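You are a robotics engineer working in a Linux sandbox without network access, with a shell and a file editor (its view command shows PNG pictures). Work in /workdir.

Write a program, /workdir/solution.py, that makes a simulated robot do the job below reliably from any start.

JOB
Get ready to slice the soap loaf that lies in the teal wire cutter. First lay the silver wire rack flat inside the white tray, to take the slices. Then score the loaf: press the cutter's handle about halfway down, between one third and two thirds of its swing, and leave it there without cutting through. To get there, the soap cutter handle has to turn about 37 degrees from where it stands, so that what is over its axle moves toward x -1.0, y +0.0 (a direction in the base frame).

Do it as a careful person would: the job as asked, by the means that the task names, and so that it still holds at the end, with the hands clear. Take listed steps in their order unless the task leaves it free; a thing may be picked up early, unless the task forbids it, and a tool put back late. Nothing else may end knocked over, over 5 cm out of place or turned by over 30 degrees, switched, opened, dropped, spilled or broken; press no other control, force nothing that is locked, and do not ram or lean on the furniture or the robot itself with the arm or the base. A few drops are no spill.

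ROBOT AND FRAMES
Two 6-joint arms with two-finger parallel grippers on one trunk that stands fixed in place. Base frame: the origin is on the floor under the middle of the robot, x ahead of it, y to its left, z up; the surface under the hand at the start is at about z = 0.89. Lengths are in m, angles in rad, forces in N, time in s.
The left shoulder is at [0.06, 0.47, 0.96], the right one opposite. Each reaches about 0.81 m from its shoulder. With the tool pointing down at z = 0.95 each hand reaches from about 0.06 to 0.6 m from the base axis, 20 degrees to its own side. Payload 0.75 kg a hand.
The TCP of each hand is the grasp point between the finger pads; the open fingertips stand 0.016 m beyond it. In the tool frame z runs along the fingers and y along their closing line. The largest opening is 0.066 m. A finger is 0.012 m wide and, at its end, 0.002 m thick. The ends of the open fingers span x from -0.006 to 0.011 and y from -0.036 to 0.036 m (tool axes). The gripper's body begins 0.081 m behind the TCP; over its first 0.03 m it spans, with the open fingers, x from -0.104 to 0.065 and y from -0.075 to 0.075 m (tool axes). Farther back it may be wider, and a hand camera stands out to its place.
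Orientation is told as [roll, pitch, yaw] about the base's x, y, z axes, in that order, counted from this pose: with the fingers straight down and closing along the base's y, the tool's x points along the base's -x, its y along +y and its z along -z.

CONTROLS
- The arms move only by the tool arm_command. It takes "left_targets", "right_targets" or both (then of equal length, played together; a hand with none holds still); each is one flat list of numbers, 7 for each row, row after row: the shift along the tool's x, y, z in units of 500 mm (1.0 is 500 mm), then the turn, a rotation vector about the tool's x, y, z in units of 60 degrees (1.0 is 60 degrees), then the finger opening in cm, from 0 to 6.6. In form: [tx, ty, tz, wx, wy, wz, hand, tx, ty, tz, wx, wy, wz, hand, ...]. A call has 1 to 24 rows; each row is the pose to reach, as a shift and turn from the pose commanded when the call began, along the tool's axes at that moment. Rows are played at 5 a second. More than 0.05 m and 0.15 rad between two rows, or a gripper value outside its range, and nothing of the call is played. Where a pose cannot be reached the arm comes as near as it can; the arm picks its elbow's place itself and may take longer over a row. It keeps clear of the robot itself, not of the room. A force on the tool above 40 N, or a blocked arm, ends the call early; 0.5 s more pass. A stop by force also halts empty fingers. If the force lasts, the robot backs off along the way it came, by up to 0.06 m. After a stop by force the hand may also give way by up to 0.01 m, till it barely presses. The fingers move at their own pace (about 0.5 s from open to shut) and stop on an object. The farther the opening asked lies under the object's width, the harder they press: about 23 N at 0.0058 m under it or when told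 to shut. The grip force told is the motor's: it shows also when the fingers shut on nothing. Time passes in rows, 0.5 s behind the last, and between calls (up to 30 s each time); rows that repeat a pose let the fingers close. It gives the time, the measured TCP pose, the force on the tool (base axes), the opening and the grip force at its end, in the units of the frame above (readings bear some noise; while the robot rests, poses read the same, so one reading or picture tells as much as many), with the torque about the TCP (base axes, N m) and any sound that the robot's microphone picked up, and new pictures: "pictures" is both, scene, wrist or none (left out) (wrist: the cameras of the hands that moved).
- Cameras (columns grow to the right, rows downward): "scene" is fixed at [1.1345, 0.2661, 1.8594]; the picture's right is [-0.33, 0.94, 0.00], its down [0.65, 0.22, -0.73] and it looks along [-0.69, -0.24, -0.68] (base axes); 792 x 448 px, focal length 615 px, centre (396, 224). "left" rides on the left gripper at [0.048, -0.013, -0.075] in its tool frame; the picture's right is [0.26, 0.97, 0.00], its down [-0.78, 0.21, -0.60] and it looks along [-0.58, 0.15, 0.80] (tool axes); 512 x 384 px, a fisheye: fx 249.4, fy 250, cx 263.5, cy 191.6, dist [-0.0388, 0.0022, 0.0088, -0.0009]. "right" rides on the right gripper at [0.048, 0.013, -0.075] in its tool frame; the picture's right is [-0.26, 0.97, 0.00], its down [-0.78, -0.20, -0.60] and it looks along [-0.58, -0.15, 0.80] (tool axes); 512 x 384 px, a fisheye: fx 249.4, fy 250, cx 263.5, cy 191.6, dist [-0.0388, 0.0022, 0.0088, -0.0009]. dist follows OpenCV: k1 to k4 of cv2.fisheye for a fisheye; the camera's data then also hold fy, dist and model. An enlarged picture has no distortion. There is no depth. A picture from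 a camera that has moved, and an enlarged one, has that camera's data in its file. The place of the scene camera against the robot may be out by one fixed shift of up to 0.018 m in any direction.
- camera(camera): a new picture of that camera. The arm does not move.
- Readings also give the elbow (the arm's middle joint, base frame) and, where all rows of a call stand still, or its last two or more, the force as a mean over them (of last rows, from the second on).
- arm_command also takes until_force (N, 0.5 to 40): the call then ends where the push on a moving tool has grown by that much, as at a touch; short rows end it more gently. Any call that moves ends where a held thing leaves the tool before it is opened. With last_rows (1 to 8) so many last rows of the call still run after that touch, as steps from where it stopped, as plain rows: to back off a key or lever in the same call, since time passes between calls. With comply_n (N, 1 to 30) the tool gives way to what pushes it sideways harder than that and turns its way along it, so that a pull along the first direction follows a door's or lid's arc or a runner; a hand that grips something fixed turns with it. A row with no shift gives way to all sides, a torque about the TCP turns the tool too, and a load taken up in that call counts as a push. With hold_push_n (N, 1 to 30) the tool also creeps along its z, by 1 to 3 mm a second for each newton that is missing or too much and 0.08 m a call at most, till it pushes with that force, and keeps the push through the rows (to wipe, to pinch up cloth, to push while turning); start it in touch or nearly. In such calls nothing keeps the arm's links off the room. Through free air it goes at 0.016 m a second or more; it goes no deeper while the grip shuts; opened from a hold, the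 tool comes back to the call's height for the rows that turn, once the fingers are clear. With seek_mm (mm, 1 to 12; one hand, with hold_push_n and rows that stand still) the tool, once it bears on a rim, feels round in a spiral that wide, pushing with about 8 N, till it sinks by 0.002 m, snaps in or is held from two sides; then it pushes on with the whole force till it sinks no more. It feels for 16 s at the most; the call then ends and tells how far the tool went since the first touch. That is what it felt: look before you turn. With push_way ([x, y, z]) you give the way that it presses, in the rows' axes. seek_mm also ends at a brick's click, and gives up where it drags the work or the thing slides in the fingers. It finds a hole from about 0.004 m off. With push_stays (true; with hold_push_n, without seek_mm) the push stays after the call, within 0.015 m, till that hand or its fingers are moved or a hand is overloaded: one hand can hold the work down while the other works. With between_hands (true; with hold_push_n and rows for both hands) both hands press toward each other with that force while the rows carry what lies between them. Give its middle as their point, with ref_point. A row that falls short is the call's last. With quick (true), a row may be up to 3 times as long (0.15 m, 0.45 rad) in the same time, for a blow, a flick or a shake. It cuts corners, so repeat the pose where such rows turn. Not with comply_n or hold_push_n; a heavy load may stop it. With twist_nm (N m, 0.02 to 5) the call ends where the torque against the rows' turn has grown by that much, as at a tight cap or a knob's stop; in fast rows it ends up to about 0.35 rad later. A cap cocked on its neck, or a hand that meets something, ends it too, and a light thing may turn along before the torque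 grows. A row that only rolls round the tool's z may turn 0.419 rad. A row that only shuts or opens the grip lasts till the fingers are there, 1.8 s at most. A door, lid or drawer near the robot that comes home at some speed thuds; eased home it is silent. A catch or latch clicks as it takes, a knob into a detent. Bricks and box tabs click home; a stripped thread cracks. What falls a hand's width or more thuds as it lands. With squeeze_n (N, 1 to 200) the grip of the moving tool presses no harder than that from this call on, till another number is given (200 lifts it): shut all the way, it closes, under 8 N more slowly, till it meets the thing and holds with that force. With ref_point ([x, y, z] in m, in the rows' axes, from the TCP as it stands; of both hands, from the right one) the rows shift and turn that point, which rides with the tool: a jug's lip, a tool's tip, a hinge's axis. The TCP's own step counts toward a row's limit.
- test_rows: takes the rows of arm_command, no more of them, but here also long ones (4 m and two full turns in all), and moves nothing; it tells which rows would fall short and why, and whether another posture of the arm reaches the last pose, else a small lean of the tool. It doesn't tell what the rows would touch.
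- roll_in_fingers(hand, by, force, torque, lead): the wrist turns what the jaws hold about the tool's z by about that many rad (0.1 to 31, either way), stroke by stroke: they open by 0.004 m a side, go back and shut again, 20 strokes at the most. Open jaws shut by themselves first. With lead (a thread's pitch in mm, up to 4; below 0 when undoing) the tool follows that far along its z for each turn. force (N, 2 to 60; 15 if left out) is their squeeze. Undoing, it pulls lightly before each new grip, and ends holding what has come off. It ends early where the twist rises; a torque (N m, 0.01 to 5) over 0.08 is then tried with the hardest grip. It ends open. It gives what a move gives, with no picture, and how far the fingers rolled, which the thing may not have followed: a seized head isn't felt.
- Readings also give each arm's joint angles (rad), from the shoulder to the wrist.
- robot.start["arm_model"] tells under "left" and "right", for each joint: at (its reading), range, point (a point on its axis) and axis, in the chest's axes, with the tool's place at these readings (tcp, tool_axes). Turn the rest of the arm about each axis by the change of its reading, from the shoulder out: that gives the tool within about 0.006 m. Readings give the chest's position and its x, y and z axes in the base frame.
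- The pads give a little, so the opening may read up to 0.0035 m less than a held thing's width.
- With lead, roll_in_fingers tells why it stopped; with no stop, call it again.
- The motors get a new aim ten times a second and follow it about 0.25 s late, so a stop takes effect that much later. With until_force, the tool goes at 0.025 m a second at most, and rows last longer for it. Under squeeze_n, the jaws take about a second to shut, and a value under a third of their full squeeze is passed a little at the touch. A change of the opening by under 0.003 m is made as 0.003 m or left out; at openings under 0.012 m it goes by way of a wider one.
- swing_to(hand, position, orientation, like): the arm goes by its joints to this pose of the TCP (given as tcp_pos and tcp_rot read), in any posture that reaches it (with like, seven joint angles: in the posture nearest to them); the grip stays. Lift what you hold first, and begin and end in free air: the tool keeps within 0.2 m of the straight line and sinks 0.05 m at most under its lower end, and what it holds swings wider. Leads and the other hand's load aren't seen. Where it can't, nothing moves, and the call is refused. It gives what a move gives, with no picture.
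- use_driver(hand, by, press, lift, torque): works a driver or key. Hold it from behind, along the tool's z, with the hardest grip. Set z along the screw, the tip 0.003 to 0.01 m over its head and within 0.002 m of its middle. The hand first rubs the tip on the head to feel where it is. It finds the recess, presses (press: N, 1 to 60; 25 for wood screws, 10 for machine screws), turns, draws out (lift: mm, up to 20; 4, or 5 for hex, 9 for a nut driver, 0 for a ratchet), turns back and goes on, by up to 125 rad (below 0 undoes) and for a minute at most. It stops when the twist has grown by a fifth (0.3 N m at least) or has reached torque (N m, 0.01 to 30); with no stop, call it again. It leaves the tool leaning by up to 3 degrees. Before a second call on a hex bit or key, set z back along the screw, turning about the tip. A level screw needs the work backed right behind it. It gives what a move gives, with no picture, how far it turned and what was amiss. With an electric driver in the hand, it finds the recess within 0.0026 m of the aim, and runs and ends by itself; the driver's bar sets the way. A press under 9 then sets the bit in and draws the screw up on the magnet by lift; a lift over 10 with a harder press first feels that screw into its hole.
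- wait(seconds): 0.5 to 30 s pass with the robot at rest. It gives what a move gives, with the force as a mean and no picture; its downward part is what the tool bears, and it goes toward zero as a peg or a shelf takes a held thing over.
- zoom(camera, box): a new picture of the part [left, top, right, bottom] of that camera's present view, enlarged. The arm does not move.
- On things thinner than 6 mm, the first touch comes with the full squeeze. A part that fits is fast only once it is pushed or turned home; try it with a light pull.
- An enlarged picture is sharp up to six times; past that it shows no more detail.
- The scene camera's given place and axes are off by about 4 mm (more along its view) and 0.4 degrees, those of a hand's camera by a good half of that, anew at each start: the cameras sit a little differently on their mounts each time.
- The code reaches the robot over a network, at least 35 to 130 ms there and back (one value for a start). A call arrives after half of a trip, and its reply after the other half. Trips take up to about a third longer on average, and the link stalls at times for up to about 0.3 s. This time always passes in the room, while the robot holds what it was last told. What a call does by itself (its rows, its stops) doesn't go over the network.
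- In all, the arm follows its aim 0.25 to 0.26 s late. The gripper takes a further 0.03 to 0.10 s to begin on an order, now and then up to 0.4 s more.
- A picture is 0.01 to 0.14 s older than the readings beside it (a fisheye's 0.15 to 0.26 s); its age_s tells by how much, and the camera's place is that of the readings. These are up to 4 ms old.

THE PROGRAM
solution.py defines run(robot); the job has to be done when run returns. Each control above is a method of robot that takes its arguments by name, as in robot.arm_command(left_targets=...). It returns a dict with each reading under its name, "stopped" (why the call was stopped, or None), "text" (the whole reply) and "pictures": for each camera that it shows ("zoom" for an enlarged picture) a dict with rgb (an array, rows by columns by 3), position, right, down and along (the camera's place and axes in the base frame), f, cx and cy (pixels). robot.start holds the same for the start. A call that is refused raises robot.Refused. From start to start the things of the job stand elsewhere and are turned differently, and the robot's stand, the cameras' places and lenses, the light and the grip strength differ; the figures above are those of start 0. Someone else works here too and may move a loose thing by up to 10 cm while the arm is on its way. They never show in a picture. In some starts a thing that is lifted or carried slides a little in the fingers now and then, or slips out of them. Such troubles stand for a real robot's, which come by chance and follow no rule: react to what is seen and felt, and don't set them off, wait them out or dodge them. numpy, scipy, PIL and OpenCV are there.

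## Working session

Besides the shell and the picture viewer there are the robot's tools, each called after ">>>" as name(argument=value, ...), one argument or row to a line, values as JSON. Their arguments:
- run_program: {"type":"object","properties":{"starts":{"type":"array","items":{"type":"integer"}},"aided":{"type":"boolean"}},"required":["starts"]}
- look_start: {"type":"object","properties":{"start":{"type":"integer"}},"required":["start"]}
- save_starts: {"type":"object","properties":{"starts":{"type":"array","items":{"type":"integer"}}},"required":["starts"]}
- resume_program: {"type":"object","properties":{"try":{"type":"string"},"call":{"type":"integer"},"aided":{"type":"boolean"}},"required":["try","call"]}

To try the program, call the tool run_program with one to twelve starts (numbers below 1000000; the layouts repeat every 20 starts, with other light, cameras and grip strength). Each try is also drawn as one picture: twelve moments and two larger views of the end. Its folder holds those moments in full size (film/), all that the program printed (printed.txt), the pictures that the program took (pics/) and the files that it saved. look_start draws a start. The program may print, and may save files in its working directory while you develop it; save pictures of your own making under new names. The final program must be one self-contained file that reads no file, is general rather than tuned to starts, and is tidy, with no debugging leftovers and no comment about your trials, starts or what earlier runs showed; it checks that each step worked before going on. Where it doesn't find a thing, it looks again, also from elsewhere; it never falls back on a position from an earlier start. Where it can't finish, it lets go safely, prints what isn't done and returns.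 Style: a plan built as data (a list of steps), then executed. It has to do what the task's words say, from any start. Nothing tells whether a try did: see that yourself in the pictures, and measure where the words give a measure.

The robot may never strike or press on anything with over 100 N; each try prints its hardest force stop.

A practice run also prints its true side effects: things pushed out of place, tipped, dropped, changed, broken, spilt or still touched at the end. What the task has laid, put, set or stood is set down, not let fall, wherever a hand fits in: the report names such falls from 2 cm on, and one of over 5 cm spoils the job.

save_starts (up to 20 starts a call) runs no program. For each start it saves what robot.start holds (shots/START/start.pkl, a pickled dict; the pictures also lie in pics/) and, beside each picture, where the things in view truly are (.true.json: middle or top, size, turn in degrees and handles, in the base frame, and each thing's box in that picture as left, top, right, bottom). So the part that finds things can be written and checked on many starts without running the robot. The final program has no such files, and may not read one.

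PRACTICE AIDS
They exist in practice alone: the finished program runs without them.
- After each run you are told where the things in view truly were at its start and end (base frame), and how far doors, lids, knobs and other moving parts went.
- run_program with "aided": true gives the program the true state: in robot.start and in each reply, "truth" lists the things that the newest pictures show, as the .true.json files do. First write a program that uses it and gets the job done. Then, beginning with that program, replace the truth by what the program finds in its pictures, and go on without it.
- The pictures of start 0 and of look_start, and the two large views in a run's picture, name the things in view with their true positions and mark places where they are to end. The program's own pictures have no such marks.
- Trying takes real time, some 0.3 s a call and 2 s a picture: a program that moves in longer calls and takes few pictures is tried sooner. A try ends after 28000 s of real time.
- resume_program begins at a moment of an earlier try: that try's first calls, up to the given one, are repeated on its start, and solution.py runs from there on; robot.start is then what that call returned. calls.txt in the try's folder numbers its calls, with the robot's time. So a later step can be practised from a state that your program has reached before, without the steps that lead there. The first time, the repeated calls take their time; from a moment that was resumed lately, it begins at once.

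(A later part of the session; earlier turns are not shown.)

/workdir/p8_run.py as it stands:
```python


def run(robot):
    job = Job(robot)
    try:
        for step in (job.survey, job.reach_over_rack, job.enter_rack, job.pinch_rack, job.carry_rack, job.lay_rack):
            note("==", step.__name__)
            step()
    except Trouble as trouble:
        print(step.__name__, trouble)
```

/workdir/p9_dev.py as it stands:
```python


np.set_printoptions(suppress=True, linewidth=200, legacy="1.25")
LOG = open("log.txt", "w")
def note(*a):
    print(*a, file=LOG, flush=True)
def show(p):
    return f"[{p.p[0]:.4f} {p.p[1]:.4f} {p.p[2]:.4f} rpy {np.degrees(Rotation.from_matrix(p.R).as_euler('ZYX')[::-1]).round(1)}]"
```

```bash
cd /workdir && ls && cat build.sh && wc -l p*.py && cat p1_vision.py
```

```text
__pycache__
a.png
b.png
build.sh
carve.py
carve2.py
dump.py
dump2.py
lib.py
log.txt
m0.png
m1.png
m2.png
m3.png
mos.py
p1_vision.py
p2_arm.py
p3_rack.py
p8_run.py
p9_dev.py
pics
runs
shots
solution.py
start0
t1.py
t2.py
t3.py
t4.py
t5.py
t6.py
tv.py
vis.py
cd /workdir; cat p1_vision.py p2_arm.py p3_rack.py p8_run.py p9_dev.py > solution.py
  369 p1_vision.py
  109 p2_arm.py
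  234 p3_rack.py
   10 p8_run.py
    8 p9_dev.py
  730 total
"""Lay the wire rack in the tray, then press the soap cutter's handle halfway down."""
import cv2
import numpy as np
from scipy.ndimage import gaussian_filter1d, map_coordinates, maximum_filter
from scipy.optimize import least_squares, minimize
from scipy.spatial.transform import Rotation

UP = np.array([0.0, 0.0, 1.0])
TABLE_Z = 0.89
DEBUG = {}


# ---------------------------------------------------------------- geometry

def unit(v):
    v = np.asarray(v, float)
    return v / np.linalg.norm(v, axis=-1, keepdims=True)


def turn(rotvec):
    return Rotation.from_rotvec(rotvec).as_matrix()


def wrap_half(angle):
    """The smallest turn that equals angle for a thing with half-turn symmetry."""
    return (angle + np.pi / 2) % np.pi - np.pi / 2


class Pose:
    """A rigid placement: position p and axes R (as columns)."""

    def __init__(self, p, R):
        self.p, self.R = np.array(p, float), np.array(R, float)

    @staticmethod
    def flat(x, y, z, yaw):
        return Pose([x, y, z], turn(yaw * UP))

    @property
    def yaw(self):
        return np.arctan2(self.R[1, 0], self.R[0, 0])

    @property
    def tilt(self):
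        return np.arccos(np.clip(self.R[2, 2], -1, 1))

    def __call__(self, points):
        return np.asarray(points) @ self.R.T + self.p

    def __matmul__(self, other):
        return Pose(self(other.p), self.R @ other.R)

    def inverse(self):
        return Pose(-self.R.T @ self.p, self.R.T)

    def shifted(self, by):
        return Pose(self.p + by, self.R)

    def nudged(self, six):
        return Pose(self.p + six[:3], turn(six[3:]) @ self.R)

    def to(self, other):
        """The shift and the rotation vector that lead from here to other."""
        return np.r_[other.p - self.p, Rotation.from_matrix(other.R @ self.R.T).as_rotvec()]


# ---------------------------------------------------------------- pictures

class View:
    """A picture with its camera, and the pixels in which the room can be seen."""

    def __init__(self, picture):
        self.data = picture
        self.rgb = np.ascontiguousarray(picture["rgb"], np.uint8)
        axes = np.column_stack([picture[k] for k in ("right", "down", "along")])
        self.pose = Pose(picture["position"], Rotation.from_matrix(axes).as_matrix())
        self.f = picture["f"]
        self.fisheye = picture.get("model") == "fisheye"
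        self.clear = np.zeros(self.rgb.shape[:2], np.uint8)
        self.clear[2:-2, 2:-2] = 1
        if self.fisheye:
            v, u = np.indices(self.clear.shape)
            self.clear[np.hypot(u - picture["cx"], v - picture["cy"]) > self.f] = 0

    def project(self, points):
        x, y, z = np.moveaxis((np.asarray(points) - self.pose.p) @ self.pose.R, -1, 0)
        if self.fisheye:
            r = np.hypot(x, y) + 1e-12
            t = np.arctan2(r, z)
            scale = t * np.polyval([*self.data["dist"][::-1], 1], np.minimum(t, 1.6) ** 2) / r
        else:
            scale = 1 / np.maximum(z, 1e-6)
        return np.stack([self.data["cx"] + self.f * x * scale,
                         self.data["cy"] + self.data.get("fy", self.f) * y * scale], -1)

    def metres_per_pixel(self, points):
        return np.linalg.norm(np.asarray(points) - self.pose.p, axis=-1) / self.f

    def hide(self, corners, margin):
        """Mark the convex body with these corners as something that blocks the view."""
        corners = np.asarray(corners)
        share = np.linspace(0, 1, 7)[:, None, None, None]
        pixels = self.project((share * corners[:, None] + (1 - share) * corners).reshape(-1, 3))
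        hull = cv2.convexHull(np.clip(pixels, -4000, 4000).astype(np.int32))
        cv2.fillConvexPoly(self.clear, hull, 0)
        cv2.polylines(self.clear, [hull], True, 0, 2 * margin)

    def thin_marks(self, at):
        """How much each pixel looks like a wire, bright or dark, at the distance of this point."""
        size = 2 * int(np.clip(0.004 / self.metres_per_pixel(at), 3, 12)) + 1
        grey = cv2.cvtColor(self.rgb, cv2.COLOR_RGB2GRAY)
        contrast = np.abs(cv2.GaussianBlur(grey.astype(np.float32), (0, 0), 0.5) - cv2.medianBlur(grey, size))
        return contrast ** 2 / (contrast ** 2 + 14.0 ** 2)

    def brightness(self):
        """The logarithm of the weakest colour: high on white things only."""
        return np.log(cv2.GaussianBlur(self.rgb.min(2).astype(np.float32), (0, 0), 0.8) + 10)


def edge_marks(image, half):
    slope = np.hypot(*np.gradient(image))
    return slope ** 2 / (slope ** 2 + half ** 2)


def sample(image, pixels):
    return map_coordinates(image, [pixels[..., 1], pixels[..., 0]], output=np.float32, order=1)


def seen_from_above(view, images, middle, reach, cell):
    """Redraw images of this view onto the level square round middle (columns along x, rows along y)."""
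    steps = np.arange(-int(reach / cell), int(reach / cell) + 1) * cell
    x, y = np.meshgrid(steps, steps)
    pixels = view.project(np.stack([x, y, 0 * x], -1) + middle).astype(np.float32)
    return [cv2.remap(image.astype(np.float32), pixels, None, cv2.INTER_LINEAR) for image in images]


def search_level(images, score, middle, within, cell, yaws, count):
    """The best places and turns of a pattern; score rates every cell of the turned top views."""
    n = len(images[0])
    steps = (np.arange(n) - n // 2) * cell
    inside = np.hypot(*np.meshgrid(steps, steps)) <= within
    found = []
    for yaw in yaws:
        warp = cv2.getRotationMatrix2D((n // 2, n // 2), np.degrees(yaw), 1)
        rating = score(*[cv2.warpAffine(image, warp, (n, n)) for image in images])
        rating[~inside] = -1e9
        rows, columns = np.nonzero(inside & (rating == maximum_filter(rating, 7)))
        for k in np.argsort(-rating[rows, columns])[:count]:
            place = middle + turn(yaw * UP) @ [steps[columns[k]], steps[rows[k]], 0]
            found.append((rating[rows[k], columns[k]], Pose.flat(*place, yaw)))
    return found


def distinct(found, count):
    """The best few of these rated poses that are not the same find twice."""
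    kept = []
    for _, pose in sorted(found, key=lambda f: -f[0]):
        if all(np.linalg.norm(pose.p - k.p) > 0.009 or abs(wrap_half(pose.yaw - k.yaw)) > 0.09 for k in kept):
            kept.append(pose)
            if len(kept) == count:
                break
    return kept


def lines_at(image, offsets, cell, length, axis):
    """For each cell, the sum of image along lines of this length at these offsets along axis."""
    n = int(length / cell) | 1
    sums = cv2.boxFilter(image, -1, (n, 1) if axis == 0 else (1, n), normalize=False,
                         borderType=cv2.BORDER_CONSTANT)
    return cell * sum(np.roll(sums, -round(o / cell), axis) for o in offsets)


def smooth(image, sigma, axis):
    n = int(6 * sigma) | 1
    return cv2.GaussianBlur(image, (1, n) if axis == 0 else (n, 1), sigma, sigmaY=sigma)


class Outline:
    """A thing's straight lines, cut into short pieces that are looked for one by one."""

    def __init__(self, lines, piece):
        self.points, self.radius, self.line = [], [], []
        for k, (a, b, radius) in enumerate(lines):
            a, b = np.array(a, float), np.array(b, float)
            n = round(np.linalg.norm(b - a) / piece)
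            for i in range(n):
                self.points.append(a + np.outer((i + np.linspace(0.04, 0.96, 13)) / n, b - a))
                self.radius.append(radius)
                self.line.append(k)
        self.points, self.radius, self.line = map(np.array, (self.points, self.radius, self.line))

    def look(self, view, marks, pose, within):
        """Per piece: its pixel as found, its normal, its blur in pixels, its strength, and whether it is in view."""
        points = pose(self.points)
        pixels = view.project(points)
        along = pixels[:, -1] - pixels[:, 0]
        normal = unit(along[:, ::-1] * [1, -1] + 1e-9)
        size = view.metres_per_pixel(points[:, 6])
        blur = np.maximum(0.9, self.radius / size)
        across = 0.5 * blur[:, None] * np.arange(-28, 29)
        grid = pixels[:, None] + across[:, :, None, None] * normal[:, None, None]
        clear = sample(view.clear, grid)
        profile = (sample(marks, grid) * clear).mean(-1)
        ridge = gaussian_filter1d(profile, 2, mode="nearest") - gaussian_filter1d(profile, 6, mode="nearest")
        liked = ridge * np.exp(-0.5 * (across * size[:, None] / within) ** 2)
        rows, best = np.arange(len(ridge)), np.clip(liked.argmax(1), 1, 55)
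        a, b, c = ridge[rows, best - 1], ridge[rows, best], ridge[rows, best + 1]
        fine = np.clip(0.5 * (a - c) / np.minimum(a - 2 * b + c, -1e-6), -1, 1)
        found = pixels[:, 6] + (across[rows, best] + 0.5 * blur * fine)[:, None] * normal
        seen = (clear[:, 25:32].mean((1, 2)) > 0.8) & (np.linalg.norm(along, axis=1) > 2)
        return found, normal, blur, np.clip(b / 0.08, 0, 1) * seen, seen

    def fit(self, view, marks, guess, slack):
        """Pull the pose onto the picture. Gives it, with each piece's support (0 to 1) and whether it is in view."""
        pose, middles = guess, self.points[:, 6]
        for within in (0.005, 0.004, 0.003, 0.003, 0.002, 0.002, 0.0015):
            found, normal, blur, strength, seen = self.look(view, marks, pose, within)
            width = np.maximum(blur, 0.5 * within / view.metres_per_pixel(pose(middles)))

            def misses(at):
                return ((view.project(at(middles)) - found) * normal).sum(1)

            for _ in range(3):
                miss = misses(pose)
                slope = np.column_stack([(misses(pose.nudged(d)) - miss) / 1e-5 for d in 1e-5 * np.eye(6)])
                weight = strength / (1 + (miss / width) ** 2) ** 2 / blur ** 2
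                firm = np.diag(1 / np.square(slack))
                step = np.linalg.solve(slope.T @ (weight[:, None] * slope) + firm,
                                       -slope.T @ (weight * miss) - firm @ guess.to(pose))
                pose = pose.nudged(step)
        return pose, strength * np.exp(-0.5 * (misses(pose) / blur) ** 2), seen


# ---------------------------------------------------------------- the rack

# The rack's frame: x along the wires, origin in the middle of the wires' plane.
RACK_HALF_LENGTH, RACK_HALF_WIDTH, RACK_HEIGHT = 0.125, 0.055, 0.0205
INNER_WIRES = 0.01657 * np.arange(-2, 3)
SKIDS = (-0.0954, 0.081)
RACK = Outline(
    [([-RACK_HALF_LENGTH, y, 0], [RACK_HALF_LENGTH, y, 0], 0.0011) for y in INNER_WIRES]
    + [([-0.12, y, 0], [0.12, y, 0], 0.0016) for y in (-RACK_HALF_WIDTH, RACK_HALF_WIDTH)]
    + [([x, -0.05, 0], [x, 0.05, 0], 0.0016) for x in (-RACK_HALF_LENGTH, RACK_HALF_LENGTH)]
    + [([x, -0.044, -0.0195], [x, 0.044, -0.0195], 0.0014) for x in SKIDS],
    piece=0.018)
CROSSWISE = RACK.line >= 7
HALF_TURN = Pose.flat(0, 0, 0, np.pi)
LEVEL = (0.02, 0.02, 0.0002, 0.001, 0.001, 0.2)
FREE = (0.02, 0.02, 0.02, 0.1, 0.1, 0.2)


def search_rack(view, middle, within, yaws, heights, slack):
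    """The rack's pose, looked for round middle at these turns and heights, or None."""
    cell = 0.0015
    marks = view.thin_marks(middle)
    blurred = cv2.GaussianBlur(marks, (0, 0), max(0.3, 0.4 * cell / view.metres_per_pixel(middle)))

    def comb(image):
        long, short = [smooth(image, 0.002 / cell, axis) - smooth(image, 0.005 / cell, axis) for axis in (0, 1)]
        wires = [*INNER_WIRES, -RACK_HALF_WIDTH, RACK_HALF_WIDTH]
        return (lines_at(long, wires, cell, 2 * RACK_HALF_LENGTH, 0)
                + lines_at(short, [-RACK_HALF_LENGTH, RACK_HALF_LENGTH], cell, 2 * RACK_HALF_WIDTH, 1))

    found = []
    for height in heights:
        at = middle + height * UP
        tops = seen_from_above(view, [blurred * view.clear], at, within + 0.15, cell)
        found += search_level(tops, comb, at, within, cell, yaws, 3)
    return fit_rack(view, distinct(found, 10), slack)


def fit_rack(view, guesses, slack):
    """The rack's pose near one of these guesses, or None if too little of it shows there."""
    marks = view.thin_marks(guesses[0].p)

    def best_of(poses):
        fits = [RACK.fit(view, marks, pose, slack) for pose in poses]
        return max(fits, key=lambda f: (f[1] - 0.25 * f[2]) @ (1 + CROSSWISE))

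    pose = best_of(guesses)[0]
    pose, support, seen = best_of([pose.shifted(along * pose.R[:, 0]) @ end
                                   for along in 0.007 * np.arange(-3, 4) for end in (HALF_TURN, HALF_TURN @ HALF_TURN)])
    DEBUG["rack"] = (round(support.sum(), 1), int(seen.sum()), round(support[CROSSWISE].sum(), 1))
    return pose if support.sum() > max(20, 0.55 * seen.sum()) else None


# ---------------------------------------------------------------- the tray

# The tray's frame: x along its length, origin in the middle of its rim's plane.
TRAY_HALF = np.array([0.165, 0.115])
TRAY_HEIGHT, TRAY_FLOOR, TRAY_TAPER = 0.021, 0.004, 0.008


def tray_outline(camera):
    """The tray's contour from this point of its frame: on each side the rim, or the foot where that shows."""
    lines = []
    for axis in (0, 1):
        out, along = np.eye(3)[axis], np.eye(3)[1 - axis] * (TRAY_HALF[1 - axis] - 0.02)
        for side in (-1, 1):
            edge = side * out * TRAY_HALF[axis]
            if (camera - edge) @ (side * out * TRAY_HEIGHT - UP * TRAY_TAPER) > 0:
                edge = edge - side * out * TRAY_TAPER - UP * TRAY_HEIGHT
            lines.append((edge - along, edge + along, 0.0015))
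    return Outline(lines, piece=0.02)


def search_tray(view, middle, within, yaws, slack=LEVEL):
    """The tray's pose, looked for round middle at these turns, or None."""
    cell = 0.003
    bright = view.brightness()
    white = (bright > np.log(140)) * view.clear

    def rate(image, clear, whites):
        floor = np.round(2 * TRAY_HALF / cell).astype(int) - 8 | 1
        total = cv2.blur(whites, tuple(floor), borderType=cv2.BORDER_CONSTANT)
        for axis in (0, 1):
            step = np.abs(np.gradient(smooth(image, 1.5, 1 - axis), axis=axis)) * (clear > 0.99)
            edge = smooth(np.minimum(step / 0.05, 1), 1.0, axis)
            edge -= smooth(edge, 5.0, axis)
            half, length = TRAY_HALF[1 - axis], 2 * TRAY_HALF[axis]
            for side in (-1, 1):
                total += np.sqrt(np.maximum(lines_at(edge, [side * half], cell, length, axis), 0) + 0.01)
        return total

    clear = cv2.erode(view.clear, np.ones((7, 7), np.uint8))
    tops = seen_from_above(view, [bright, clear, white], middle, within + 0.21, cell)
    marks = edge_marks(bright, 0.05)
    floor = [[x, y, 0] for x in np.linspace(-0.14, 0.14, 9) for y in np.linspace(-0.09, 0.09, 7)]
    best, most = None, 20
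    for guess in distinct(search_level(tops, rate, middle, within, cell, yaws, 2), 6):
        outline = tray_outline(guess.inverse()(view.pose.p))
        pose, support, _ = outline.fit(view, marks, guess, slack)
        share = sample(white, view.project(pose(floor))).mean()
        if share > 0.5 and (np.bincount(outline.line, support) > 2).sum() >= 3 and support.sum() > most:
            best, most = pose, support.sum()
            DEBUG["tray"] = (np.bincount(outline.line, support).round(1).tolist(), round(share, 2))
    return best


# ---------------------------------------------------------------- the hands

MAX_OPEN = 0.066
# One finger in the tool's frame, from the plane of its tip; two convex parts.
FINGER_PARTS = 0.001 * np.array([
    [[-1, 0, 16], [9, 0, 16], [-1, 2, 16], [9, 2, 16], [20, 5, -40], [20, 25, -36], [-27, 7, -55], [-27, 26, -55]],
    [[17, 7, -37], [19, 30, -33], [27, 7, -50], [27, 40, -42], [27, 7, -72], [27, 45, -72], [-27, 7, -55], [-27, 45, -72]],
])
FINGER_EDGES = 0.001 * np.array([[[8.45, 1.8, 16], [15.75, 17.2, -20]], [[-0.8, 0.1, 16], [-19.3, 5.1, -35]]])


def finger(points, side, opening):
    return (points + [0, opening / 2, 0]) * [1, side, 1]


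def true_tool(view, tool, opening):
    """Where the fingers really are for the hand's camera, which sits a little off its told place."""
    edges = Outline([(*finger(edge, side, opening), 0.0005) for side in (-1, 1) for edge in FINGER_EDGES], piece=0.009)
    marks = edge_marks(view.brightness(), 0.12)
    guesses = [tool.shifted(tool.R @ [x, y, 0]) for x in (-0.003, 0, 0.003) for y in (-0.002, 0.002)]
    pose, support, _ = max((edges.fit(view, marks, guess, [0.003] * 3 + [0.002] * 3) for guess in guesses),
                           key=lambda f: f[1].sum())
    DEBUG["tool"] = (round(support.mean(), 2), (1000 * tool.R.T @ (pose.p - tool.p)).round(1).tolist())
    return pose if support.mean() > 0.7 else tool


def hide_fingers(view, tool, opening):
    for side in (-1, 1):
        for part in FINGER_PARTS:
            view.hide(tool(finger(part, side, opening)), 3)
```

```bash
cd /workdir && cat p2_arm.py p3_rack.py p8_run.py p9_dev.py
```

```text
class Trouble(Exception):
    """A step did not work out."""


HAND_DOWN = np.diag([-1.0, 1.0, -1.0])
SHOULDERS = {"left": np.array([0.06, 0.47, 0.96]), "right": np.array([0.06, -0.47, 0.96])}
UPPER_ARM, FOREARM, HAND = 0.306, 0.300, 0.2
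BODY_CORNERS = np.array([[x, y, -0.081] for x, y in [(-0.104, 0.025), (-0.104, -0.025), (0.065, 0.03), (0.065, -0.03),
                                                     (-0.035, 0.075), (-0.035, -0.075), (0.035, 0.075), (0.035, -0.075)]])


class Arm:
    """One arm with its commanded pose (aim), its readings and its camera."""

    def __init__(self, robot, hand):
        self.robot, self.hand, self.reading = robot, hand, robot.start
        self.shoulder = SHOULDERS[hand]
        self.aim = self.home = self.pose
        self.grip = min(MAX_OPEN, self.width)
        view = View(robot.start["pictures"][hand])
        self.tool_for_camera = view.pose.inverse() @ true_tool(view, self.pose, self.width)

    @property
    def pose(self):
        angles = self.reading[self.hand + "_tcp_rot"]
        return Pose(self.reading[self.hand + "_tcp_pos"], Rotation.from_euler("xyz", angles).as_matrix() @ HAND_DOWN)

    @property
    def width(self):
        return self.reading[self.hand + "_grip_width"]

    def stretch(self, pose):
        return np.linalg.norm(pose.p - HAND * pose.R[:, 2] - self.shoulder)

    def wrist_angles(self, pose):
        """Forearm roll, wrist bend and hand roll at this pose, elbow up."""
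        wrist = pose.p - HAND * pose.R[:, 2] - self.shoulder
        d = np.linalg.norm(wrist)
        side = unit(np.cross(UP, wrist))
        droop = np.arccos(min(1, (FOREARM ** 2 + d ** 2 - UPPER_ARM ** 2) / (2 * FOREARM * d)))
        forearm = turn(droop * side) @ wrist / d
        _, y, z = pose.R.T
        hinge = np.cross(forearm, z)
        return (np.arctan2(z @ side, z @ np.cross(side, forearm)), np.arccos(np.clip(forearm @ z, -1, 1)),
                np.arctan2(np.cross(hinge, y) @ z, hinge @ y))

    def reaches(self, pose, limit=0.6):
        if not 0.15 < self.stretch(pose) < limit:
            return False
        roll, bend, twist = self.wrist_angles(pose)
        return abs(roll) < 2.6 and 0.2 < bend < 2.15 and abs(twist) < 2.85

    def drawn_in(self, pose, limit=0.59):
        """This pose, brought toward the shoulder as far as the arm needs to reach it."""
        inward = unit((self.shoulder - pose.p) * [1, 1, 0])
        for distance in np.arange(0, 0.15, 0.002):
            if self.reaches(pose.shifted(distance * inward), limit):
                return pose.shifted(distance * inward)
        return pose

    def play(self, poses, grip=None, **options):
        """Run through these poses. Gives the reason of a stop, or None."""
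        self.grip = self.grip if grip is None else float(np.clip(grip, 0, MAX_OPEN))
        for first in range(0, len(poses), 24):
            part, rows = poses[first:first + 24], []
            for pose in part:
                step = self.aim.to(pose)
                rows += [*self.aim.R.T @ step[:3] / 0.5, *self.aim.R.T @ step[3:] / (np.pi / 3), round(100 * self.grip, 3)]
            self.reading = self.robot.arm_command(**{self.hand + "_targets": [float(v) for v in rows]}, **options)
            self.aim, stopped = part[-1], self.reading["stopped"]
            off = self.aim.to(self.pose)
            note(f"  t={self.reading['time_s']} aim {self.aim.p.round(3)} off {(off[:3] * 1000).round()} {np.degrees(off[3:]).round()} d={self.stretch(self.aim):.3f} F={self.reading[self.hand + '_contact_force']} w={self.width}", stopped or "", *[l for l in self.reading["text"].split("\n") if ":" not in l or "short" in l or "sound" in l])
            if not stopped and (np.linalg.norm(off[:3]) > 0.05 or np.linalg.norm(off[3:]) > 0.25):
                stopped = "the arm fell short"
            if stopped:
                self.aim = self.pose
                return stopped
        return None

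    def route(self, goals, step, hold=0):
        """Rows that lead from the aim straight through these goals."""
        poses, at = [], self.aim
        for goal in goals:
            way = at.to(goal)
            n = int(np.ceil(max(np.linalg.norm(way[:3]) / step, np.linalg.norm(way[3:]) / min(0.13, 5 * step), 1)))
            poses += [at.nudged(way * k / n) for k in range(1, n + 1)]
            at = goal
        return poses + [at] * hold

    def go(self, *goals, grip=None, step=0.03, hold=0):
        """Move through these goals; a stop on the way is trouble."""
        stopped = self.play([self.drawn_in(p, 0.604) for p in self.route(goals, step, hold)], grip)
        if stopped:
            raise Trouble(f"the {self.hand} arm was stopped: {stopped}")

    def shift(self, by, **options):
        self.go(self.aim.shifted(by), **options)

        self.play([self.aim] * 4, opening)

    def look(self):
        """A picture from the hand, and the tool's pose as that picture has it."""
        view = View(self.robot.camera(camera=self.hand)["pictures"][self.hand])
        tool = view.pose @ self.tool_for_camera
        hide_fingers(view, tool, self.width)
        return view, tool


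# ---------------------------------------------------------------- taking the rack

RACK_Z = TABLE_Z + RACK_HEIGHT
TRAY_Z = TABLE_Z + TRAY_HEIGHT
ANY_TURN = np.radians(np.arange(0, 180, 2))
CARRY_LIFT = 0.038


def turns_near(yaw, degrees):
    return yaw + np.radians(np.arange(-degrees, degrees + 1, 2))


class Pinch:
    """A hold on a long side of the rack: one finger outside the frame, the other in a gap between two wires."""

    def __init__(self, side, gap, along, lean):
        self.side, self.gap, self.along = side, gap, along
        wires = [RACK_HALF_WIDTH, *INNER_WIRES[::-1]]
        self.entry = (wires[gap] + wires[gap + 1]) / 2 + 0.001
        self.span = (RACK_HALF_WIDTH - wires[gap]) * np.cos(lean) + 0.003
        self.opening = (RACK_HALF_WIDTH - self.entry) * np.cos(lean) + 0.008

    def axes(self, rack, pitch, lean, flip):
        """The tool's axes when it leans along the wires by pitch, and over the frame by lean."""
        inward = np.array([0, -self.side, 0])
        z = np.cos(pitch) * (np.sin(lean) * inward - np.cos(lean) * UP) + np.sin(pitch) * np.array([1, 0, 0])
        y = flip * (np.cos(lean) * inward + np.sin(lean) * UP)
        return rack.R @ np.column_stack([np.cross(y, z), y, z])

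    def touch(self, rack, R):
        """The tool with these axes when its inner fingertip is just entering the gap."""
        inner = np.sign(-self.side * rack.R[:, 1] @ R[:, 1])
        tip = R @ [0.004, inner * self.opening / 2, 0.016]
        return Pose(rack([self.along, self.side * self.entry, 0]) - tip, R)

    def depth(self, rack, R):
        """How far the tool goes in from there, till the lower fingertip is just over the table."""
        x, y, z = rack.R[:, 2] @ R
        inner = np.sign(-self.side * rack.R[:, 1] @ R[:, 1])
        lower = max(0, inner * y * (self.opening + 0.002)) + 0.005 * abs(x)
        return min(0.016, (RACK_HEIGHT - 0.001 - lower) / -z)

    def seat(self, rack, R, back=0.0):
        return self.touch(rack, R).shifted((self.depth(rack, R) - back) * R[:, 2])


def plan_pinch(arm, rack, goal, gap=1):
    """The most upright pinch that the arm reaches at the rack and at its goal, with the tool's axes; or None."""
    options = []
    for side in (-1, 1):
        for along in (-0.015, 0, 0.015):
            for lean in np.radians(np.arange(4, 54, 3)):
                pinch = Pinch(side, gap, along, lean)
                for pitch in np.radians(np.arange(-42, 43, 3)):
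                    cost = pitch ** 2 + 4 * (lean - 0.1) ** 2 + 8 * abs(along)
                    options += [(cost, pinch, pitch, lean, flip) for flip in (-1, 1)]
    swing = turn(wrap_half(goal.yaw - rack.yaw) * UP)
    best, least = None, np.inf
    for cost, pinch, pitch, lean, flip in sorted(options, key=lambda o: o[0]):
        if cost > least:
            break
        seat = pinch.seat(rack, pinch.axes(rack, pitch, lean, flip))
        placed = Pose(goal.p + swing @ (seat.p - rack.p), swing @ seat.R)
        if not (arm.reaches(seat, 0.586) and arm.reaches(seat.shifted(-0.03 * seat.R[:, 2]), 0.594)
                and arm.reaches(placed.shifted(CARRY_LIFT * UP))):
            continue
        clearance = rack.inverse()(seat(BODY_CORNERS))[:, 2].min()
        cost += 10 * max(0, 0.03 - clearance) + 0.02 * abs(arm.wrist_angles(seat)[2])
        if clearance > 0.005 and cost < least:
            best, least = (pinch, seat.R), cost
            DEBUG["plan"] = (pinch.side, pinch.along, round(np.degrees(pitch)), round(np.degrees(lean)), flip, round(clearance, 3))
    return best


class Job:
    """What the robot knows of the things, and the steps that it can take."""

    def __init__(self, robot):
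        self.robot = robot
        self.left, self.right = Arm(robot, "left"), Arm(robot, "right")
        self.overview = View(robot.start["pictures"]["scene"])
        self.scene_offset = np.zeros(3)  # from the scene camera's frame to the right arm's
        self.rack = self.tray = self.pinch = self.held = None

    def scene(self):
        self.overview = View(self.robot.camera(camera="scene")["pictures"]["scene"])
        return self.overview

    def close_up(self, middle, radius):
        """An enlarged scene picture of the level disc round middle."""
        ring = middle + radius * np.array([[np.cos(a), np.sin(a), 0] for a in np.arange(0, 6.28, 0.4)])
        pixels, size = self.overview.project(ring), self.overview.rgb.shape[1::-1]
        low = np.clip(pixels.min(0), 0, np.subtract(size, 60))
        high = np.clip(pixels.max(0), low + 60, size)
        return View(self.robot.zoom(camera="scene", box=[int(v) for v in (*low, *high)])["pictures"]["zoom"])

    def survey(self):
        view = self.scene()
        rack = search_rack(view, np.array([0.55, -0.25, RACK_Z]), 0.36, ANY_TURN, [0], LEVEL)
        tray = search_tray(view, np.array([0.45, -0.25, TRAY_Z]), 0.36, ANY_TURN)
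        if rack is None or tray is None:
            raise Trouble("rack or tray not found")
        self.rack = rack.shifted(self.scene_offset)
        self.tray = search_tray(self.close_up(tray.p, 0.24), tray.p, 0.03, turns_near(tray.yaw, 4)) or tray
        note("survey", show(self.rack), show(self.tray), DEBUG)

    def rack_goal(self):
        return Pose.flat(*(self.tray.p + self.scene_offset)[:2], RACK_Z + TRAY_FLOOR, self.tray.yaw)

    def see_rack(self, wide=False):
        """Find the rack with the right hand's camera. Gives the tool's pose in that picture."""
        view, tool = self.right.look()
        rack = None if wide else fit_rack(view, [self.rack.shifted(self.rack.R @ [0, y, z])
                                                 for y in 0.005 * np.arange(-4, 5) for z in (-0.006, 0, 0.006)], FREE)
        heights = 0.009 * np.arange(-3, 4)
        rack = (rack or search_rack(view, self.rack.p, 0.05, turns_near(self.rack.yaw, 10), heights, FREE)
                or search_rack(view, self.rack.p, 0.16, ANY_TURN, heights[1::2], FREE))
        if rack is None:
            raise Trouble("the hand's camera does not see the rack")
        self.rack = rack @ HALF_TURN if rack.R[:, 0] @ self.rack.R[:, 0] < 0 else rack
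        note("rack", show(self.rack), DEBUG["rack"])
        return tool

    def reach_over_rack(self):
        arm = self.right
        for k in range(4):
            plan = plan_pinch(arm, self.rack, self.rack_goal())
            if plan is None:
                raise Trouble("the rack is out of reach")
            note("plan", DEBUG["plan"])
            self.pinch, R = plan
            over = arm.drawn_in(self.pinch.seat(self.rack, R, 0.04).shifted((0.04 if k else 0.07) * UP))
            if k > 1 and np.abs(arm.aim.to(over) / ([0.02] * 3 + [0.15] * 3)).max() < 1:
                break
            if k == 0:
                high = Pose([*self.rack_goal().p[:2], max(arm.aim.p[2], over.p[2])], arm.aim.R)
                arm.go(high, over, grip=MAX_OPEN, hold=3)
            else:
                arm.go(over, hold=3)
            self.see_rack(wide=k == 0)
        self.axes = R

    def enter_rack(self):
        arm, pinch = self.right, self.pinch
        arm.go(pinch.touch(self.rack, self.axes).shifted(-0.025 * self.axes[:, 2]), grip=pinch.opening, step=0.015, hold=3)

        def miss(height):
            """From the tool to its place at this height over the touch, in the base frame and in the tool's."""
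            tool = self.see_rack()
            way = pinch.touch(self.rack, tool.R).p - height * tool.R[:, 2] - tool.p
            note("   miss", (1000 * tool.R.T @ way).round(1), "lean", np.degrees(np.arcsin(tool.R.T @ self.rack.R[:, 2])).round())
            return way, tool.R.T @ way

        way, _ = miss(0.014)
        arm.shift(way, step=0.008, hold=3)
        for _ in range(6):
            way, (x, y, z) = miss(0.007)
            if abs(x) < 0.008 and abs(y) < 0.002 and abs(z) < 0.006:
                break
            arm.shift(way, step=0.006, hold=3)
        else:
            raise Trouble("the fingers do not line up with the wires")
        depth = pinch.depth(self.rack, self.axes)
        way = way + (0.007 + depth) * self.axes[:, 2]
        for _ in range(3):
            arm.shift(way, step=0.006, hold=3)
            way, (x, y, z) = miss(-depth)
            if z < 0.0025:
                return
            way = self.axes @ [0, y / 2, z]
        if z > depth - 0.003:
            raise Trouble("the fingers do not get between the wires")

    def pinch_rack(self):
        arm = self.right
        arm.set_grip(0)
        tool = self.see_rack()
        note("pinched", arm.width, self.pinch.span, show(tool.inverse() @ self.rack))
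        if abs(arm.width - self.pinch.span + 0.002) > 0.007:
            raise Trouble("the fingers have not caught the wires")
        self.held = tool.inverse() @ self.rack
        expected = Pose.flat(*(self.rack.p - self.scene_offset)[:2], RACK_Z, self.rack.yaw)
        seen = search_rack(self.close_up(expected.p, 0.18), expected.p, 0.05, turns_near(expected.yaw, 8), [0], LEVEL)
        if seen:
            self.scene_offset = (self.rack.p - seen.p) * [1, 1, 0]
        tray = search_tray(self.close_up(self.tray.p, 0.3), self.tray.p, 0.13, ANY_TURN)
        note("offset", self.scene_offset.round(4), seen and show(seen), tray and show(tray), DEBUG)
        self.tray = tray or self.tray

    def follow_held(self):
        """Look how the rack sits in the fingers now."""
        self.rack = self.right.pose @ self.held
        tool = self.see_rack()
        held = tool.inverse() @ self.rack
        slid = self.held.to(held)
        note("   slid", (slid[:3] * 1000).round(1), np.degrees(slid[3:]).round(1), self.right.width)
        self.held = held

    def carry_rack(self):
        arm, start, goal = self.right, self.rack, self.rack_goal()
        swing = wrap_half(goal.yaw - start.yaw)
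        height = start.p[2] + CARRY_LIFT

        def at(share, z):
            way = goal.p - start.p
            p = start.p + way * [share, min(1, 2.5 * share), 0]
            return Pose([*p[:2], z], turn(swing * share * UP) @ start.R) @ self.held.inverse()

        arm.go(at(0.03, height), step=0.012, hold=3)
        self.follow_held()
        for shares in ([0.05], [0.2, 0.4], [0.6, 0.8, 1.0]):
            sag = np.clip(arm.aim.p[2] - arm.pose.p[2], -0.005, 0.015)
            arm.go(*[at(share, height + sag) for share in shares], step=0.02, hold=3)
            self.follow_held()
        self.down = at(1.0, goal.p[2])

    def lay_rack(self):
        arm = self.right
        arm.shift(self.down.p - arm.pose.p, step=0.01, hold=2)
        for _ in range(2):
            way = self.down.p - 0.004 * UP - arm.pose.p
            arm.shift(way * [0, 0, 1], step=0.005, hold=3)
            self.follow_held()
        arm.set_grip(self.pinch.opening)
        self.held = None
        arm.shift(-0.05 * arm.aim.R[:, 2], step=0.012, hold=3)
        self.see_rack()
        arm.go(arm.aim.shifted((arm.home.p[2] - arm.aim.p[2]) * UP), arm.home, grip=MAX_OPEN)
        view = self.close_up(self.tray.p, 0.24)
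        tray = search_tray(view, self.tray.p, 0.1, ANY_TURN)
        rack = search_rack(view, self.tray.p + 0.003 * UP, 0.1, ANY_TURN, [0], LEVEL)
        note("end", tray and show(tray), rack and show(rack), DEBUG)


def run(robot):
    job = Job(robot)
    try:
        for step in (job.survey, job.reach_over_rack, job.enter_rack, job.pinch_rack, job.carry_rack, job.lay_rack):
            note("==", step.__name__)
            step()
    except Trouble as trouble:
        print(step.__name__, trouble)


np.set_printoptions(suppress=True, linewidth=200, legacy="1.25")
LOG = open("log.txt", "w")
def note(*a):
    print(*a, file=LOG, flush=True)
def show(p):
    return f"[{p.p[0]:.4f} {p.p[1]:.4f} {p.p[2]:.4f} rpy {np.degrees(Rotation.from_matrix(p.R).as_euler('ZYX')[::-1]).round(1)}]"
```

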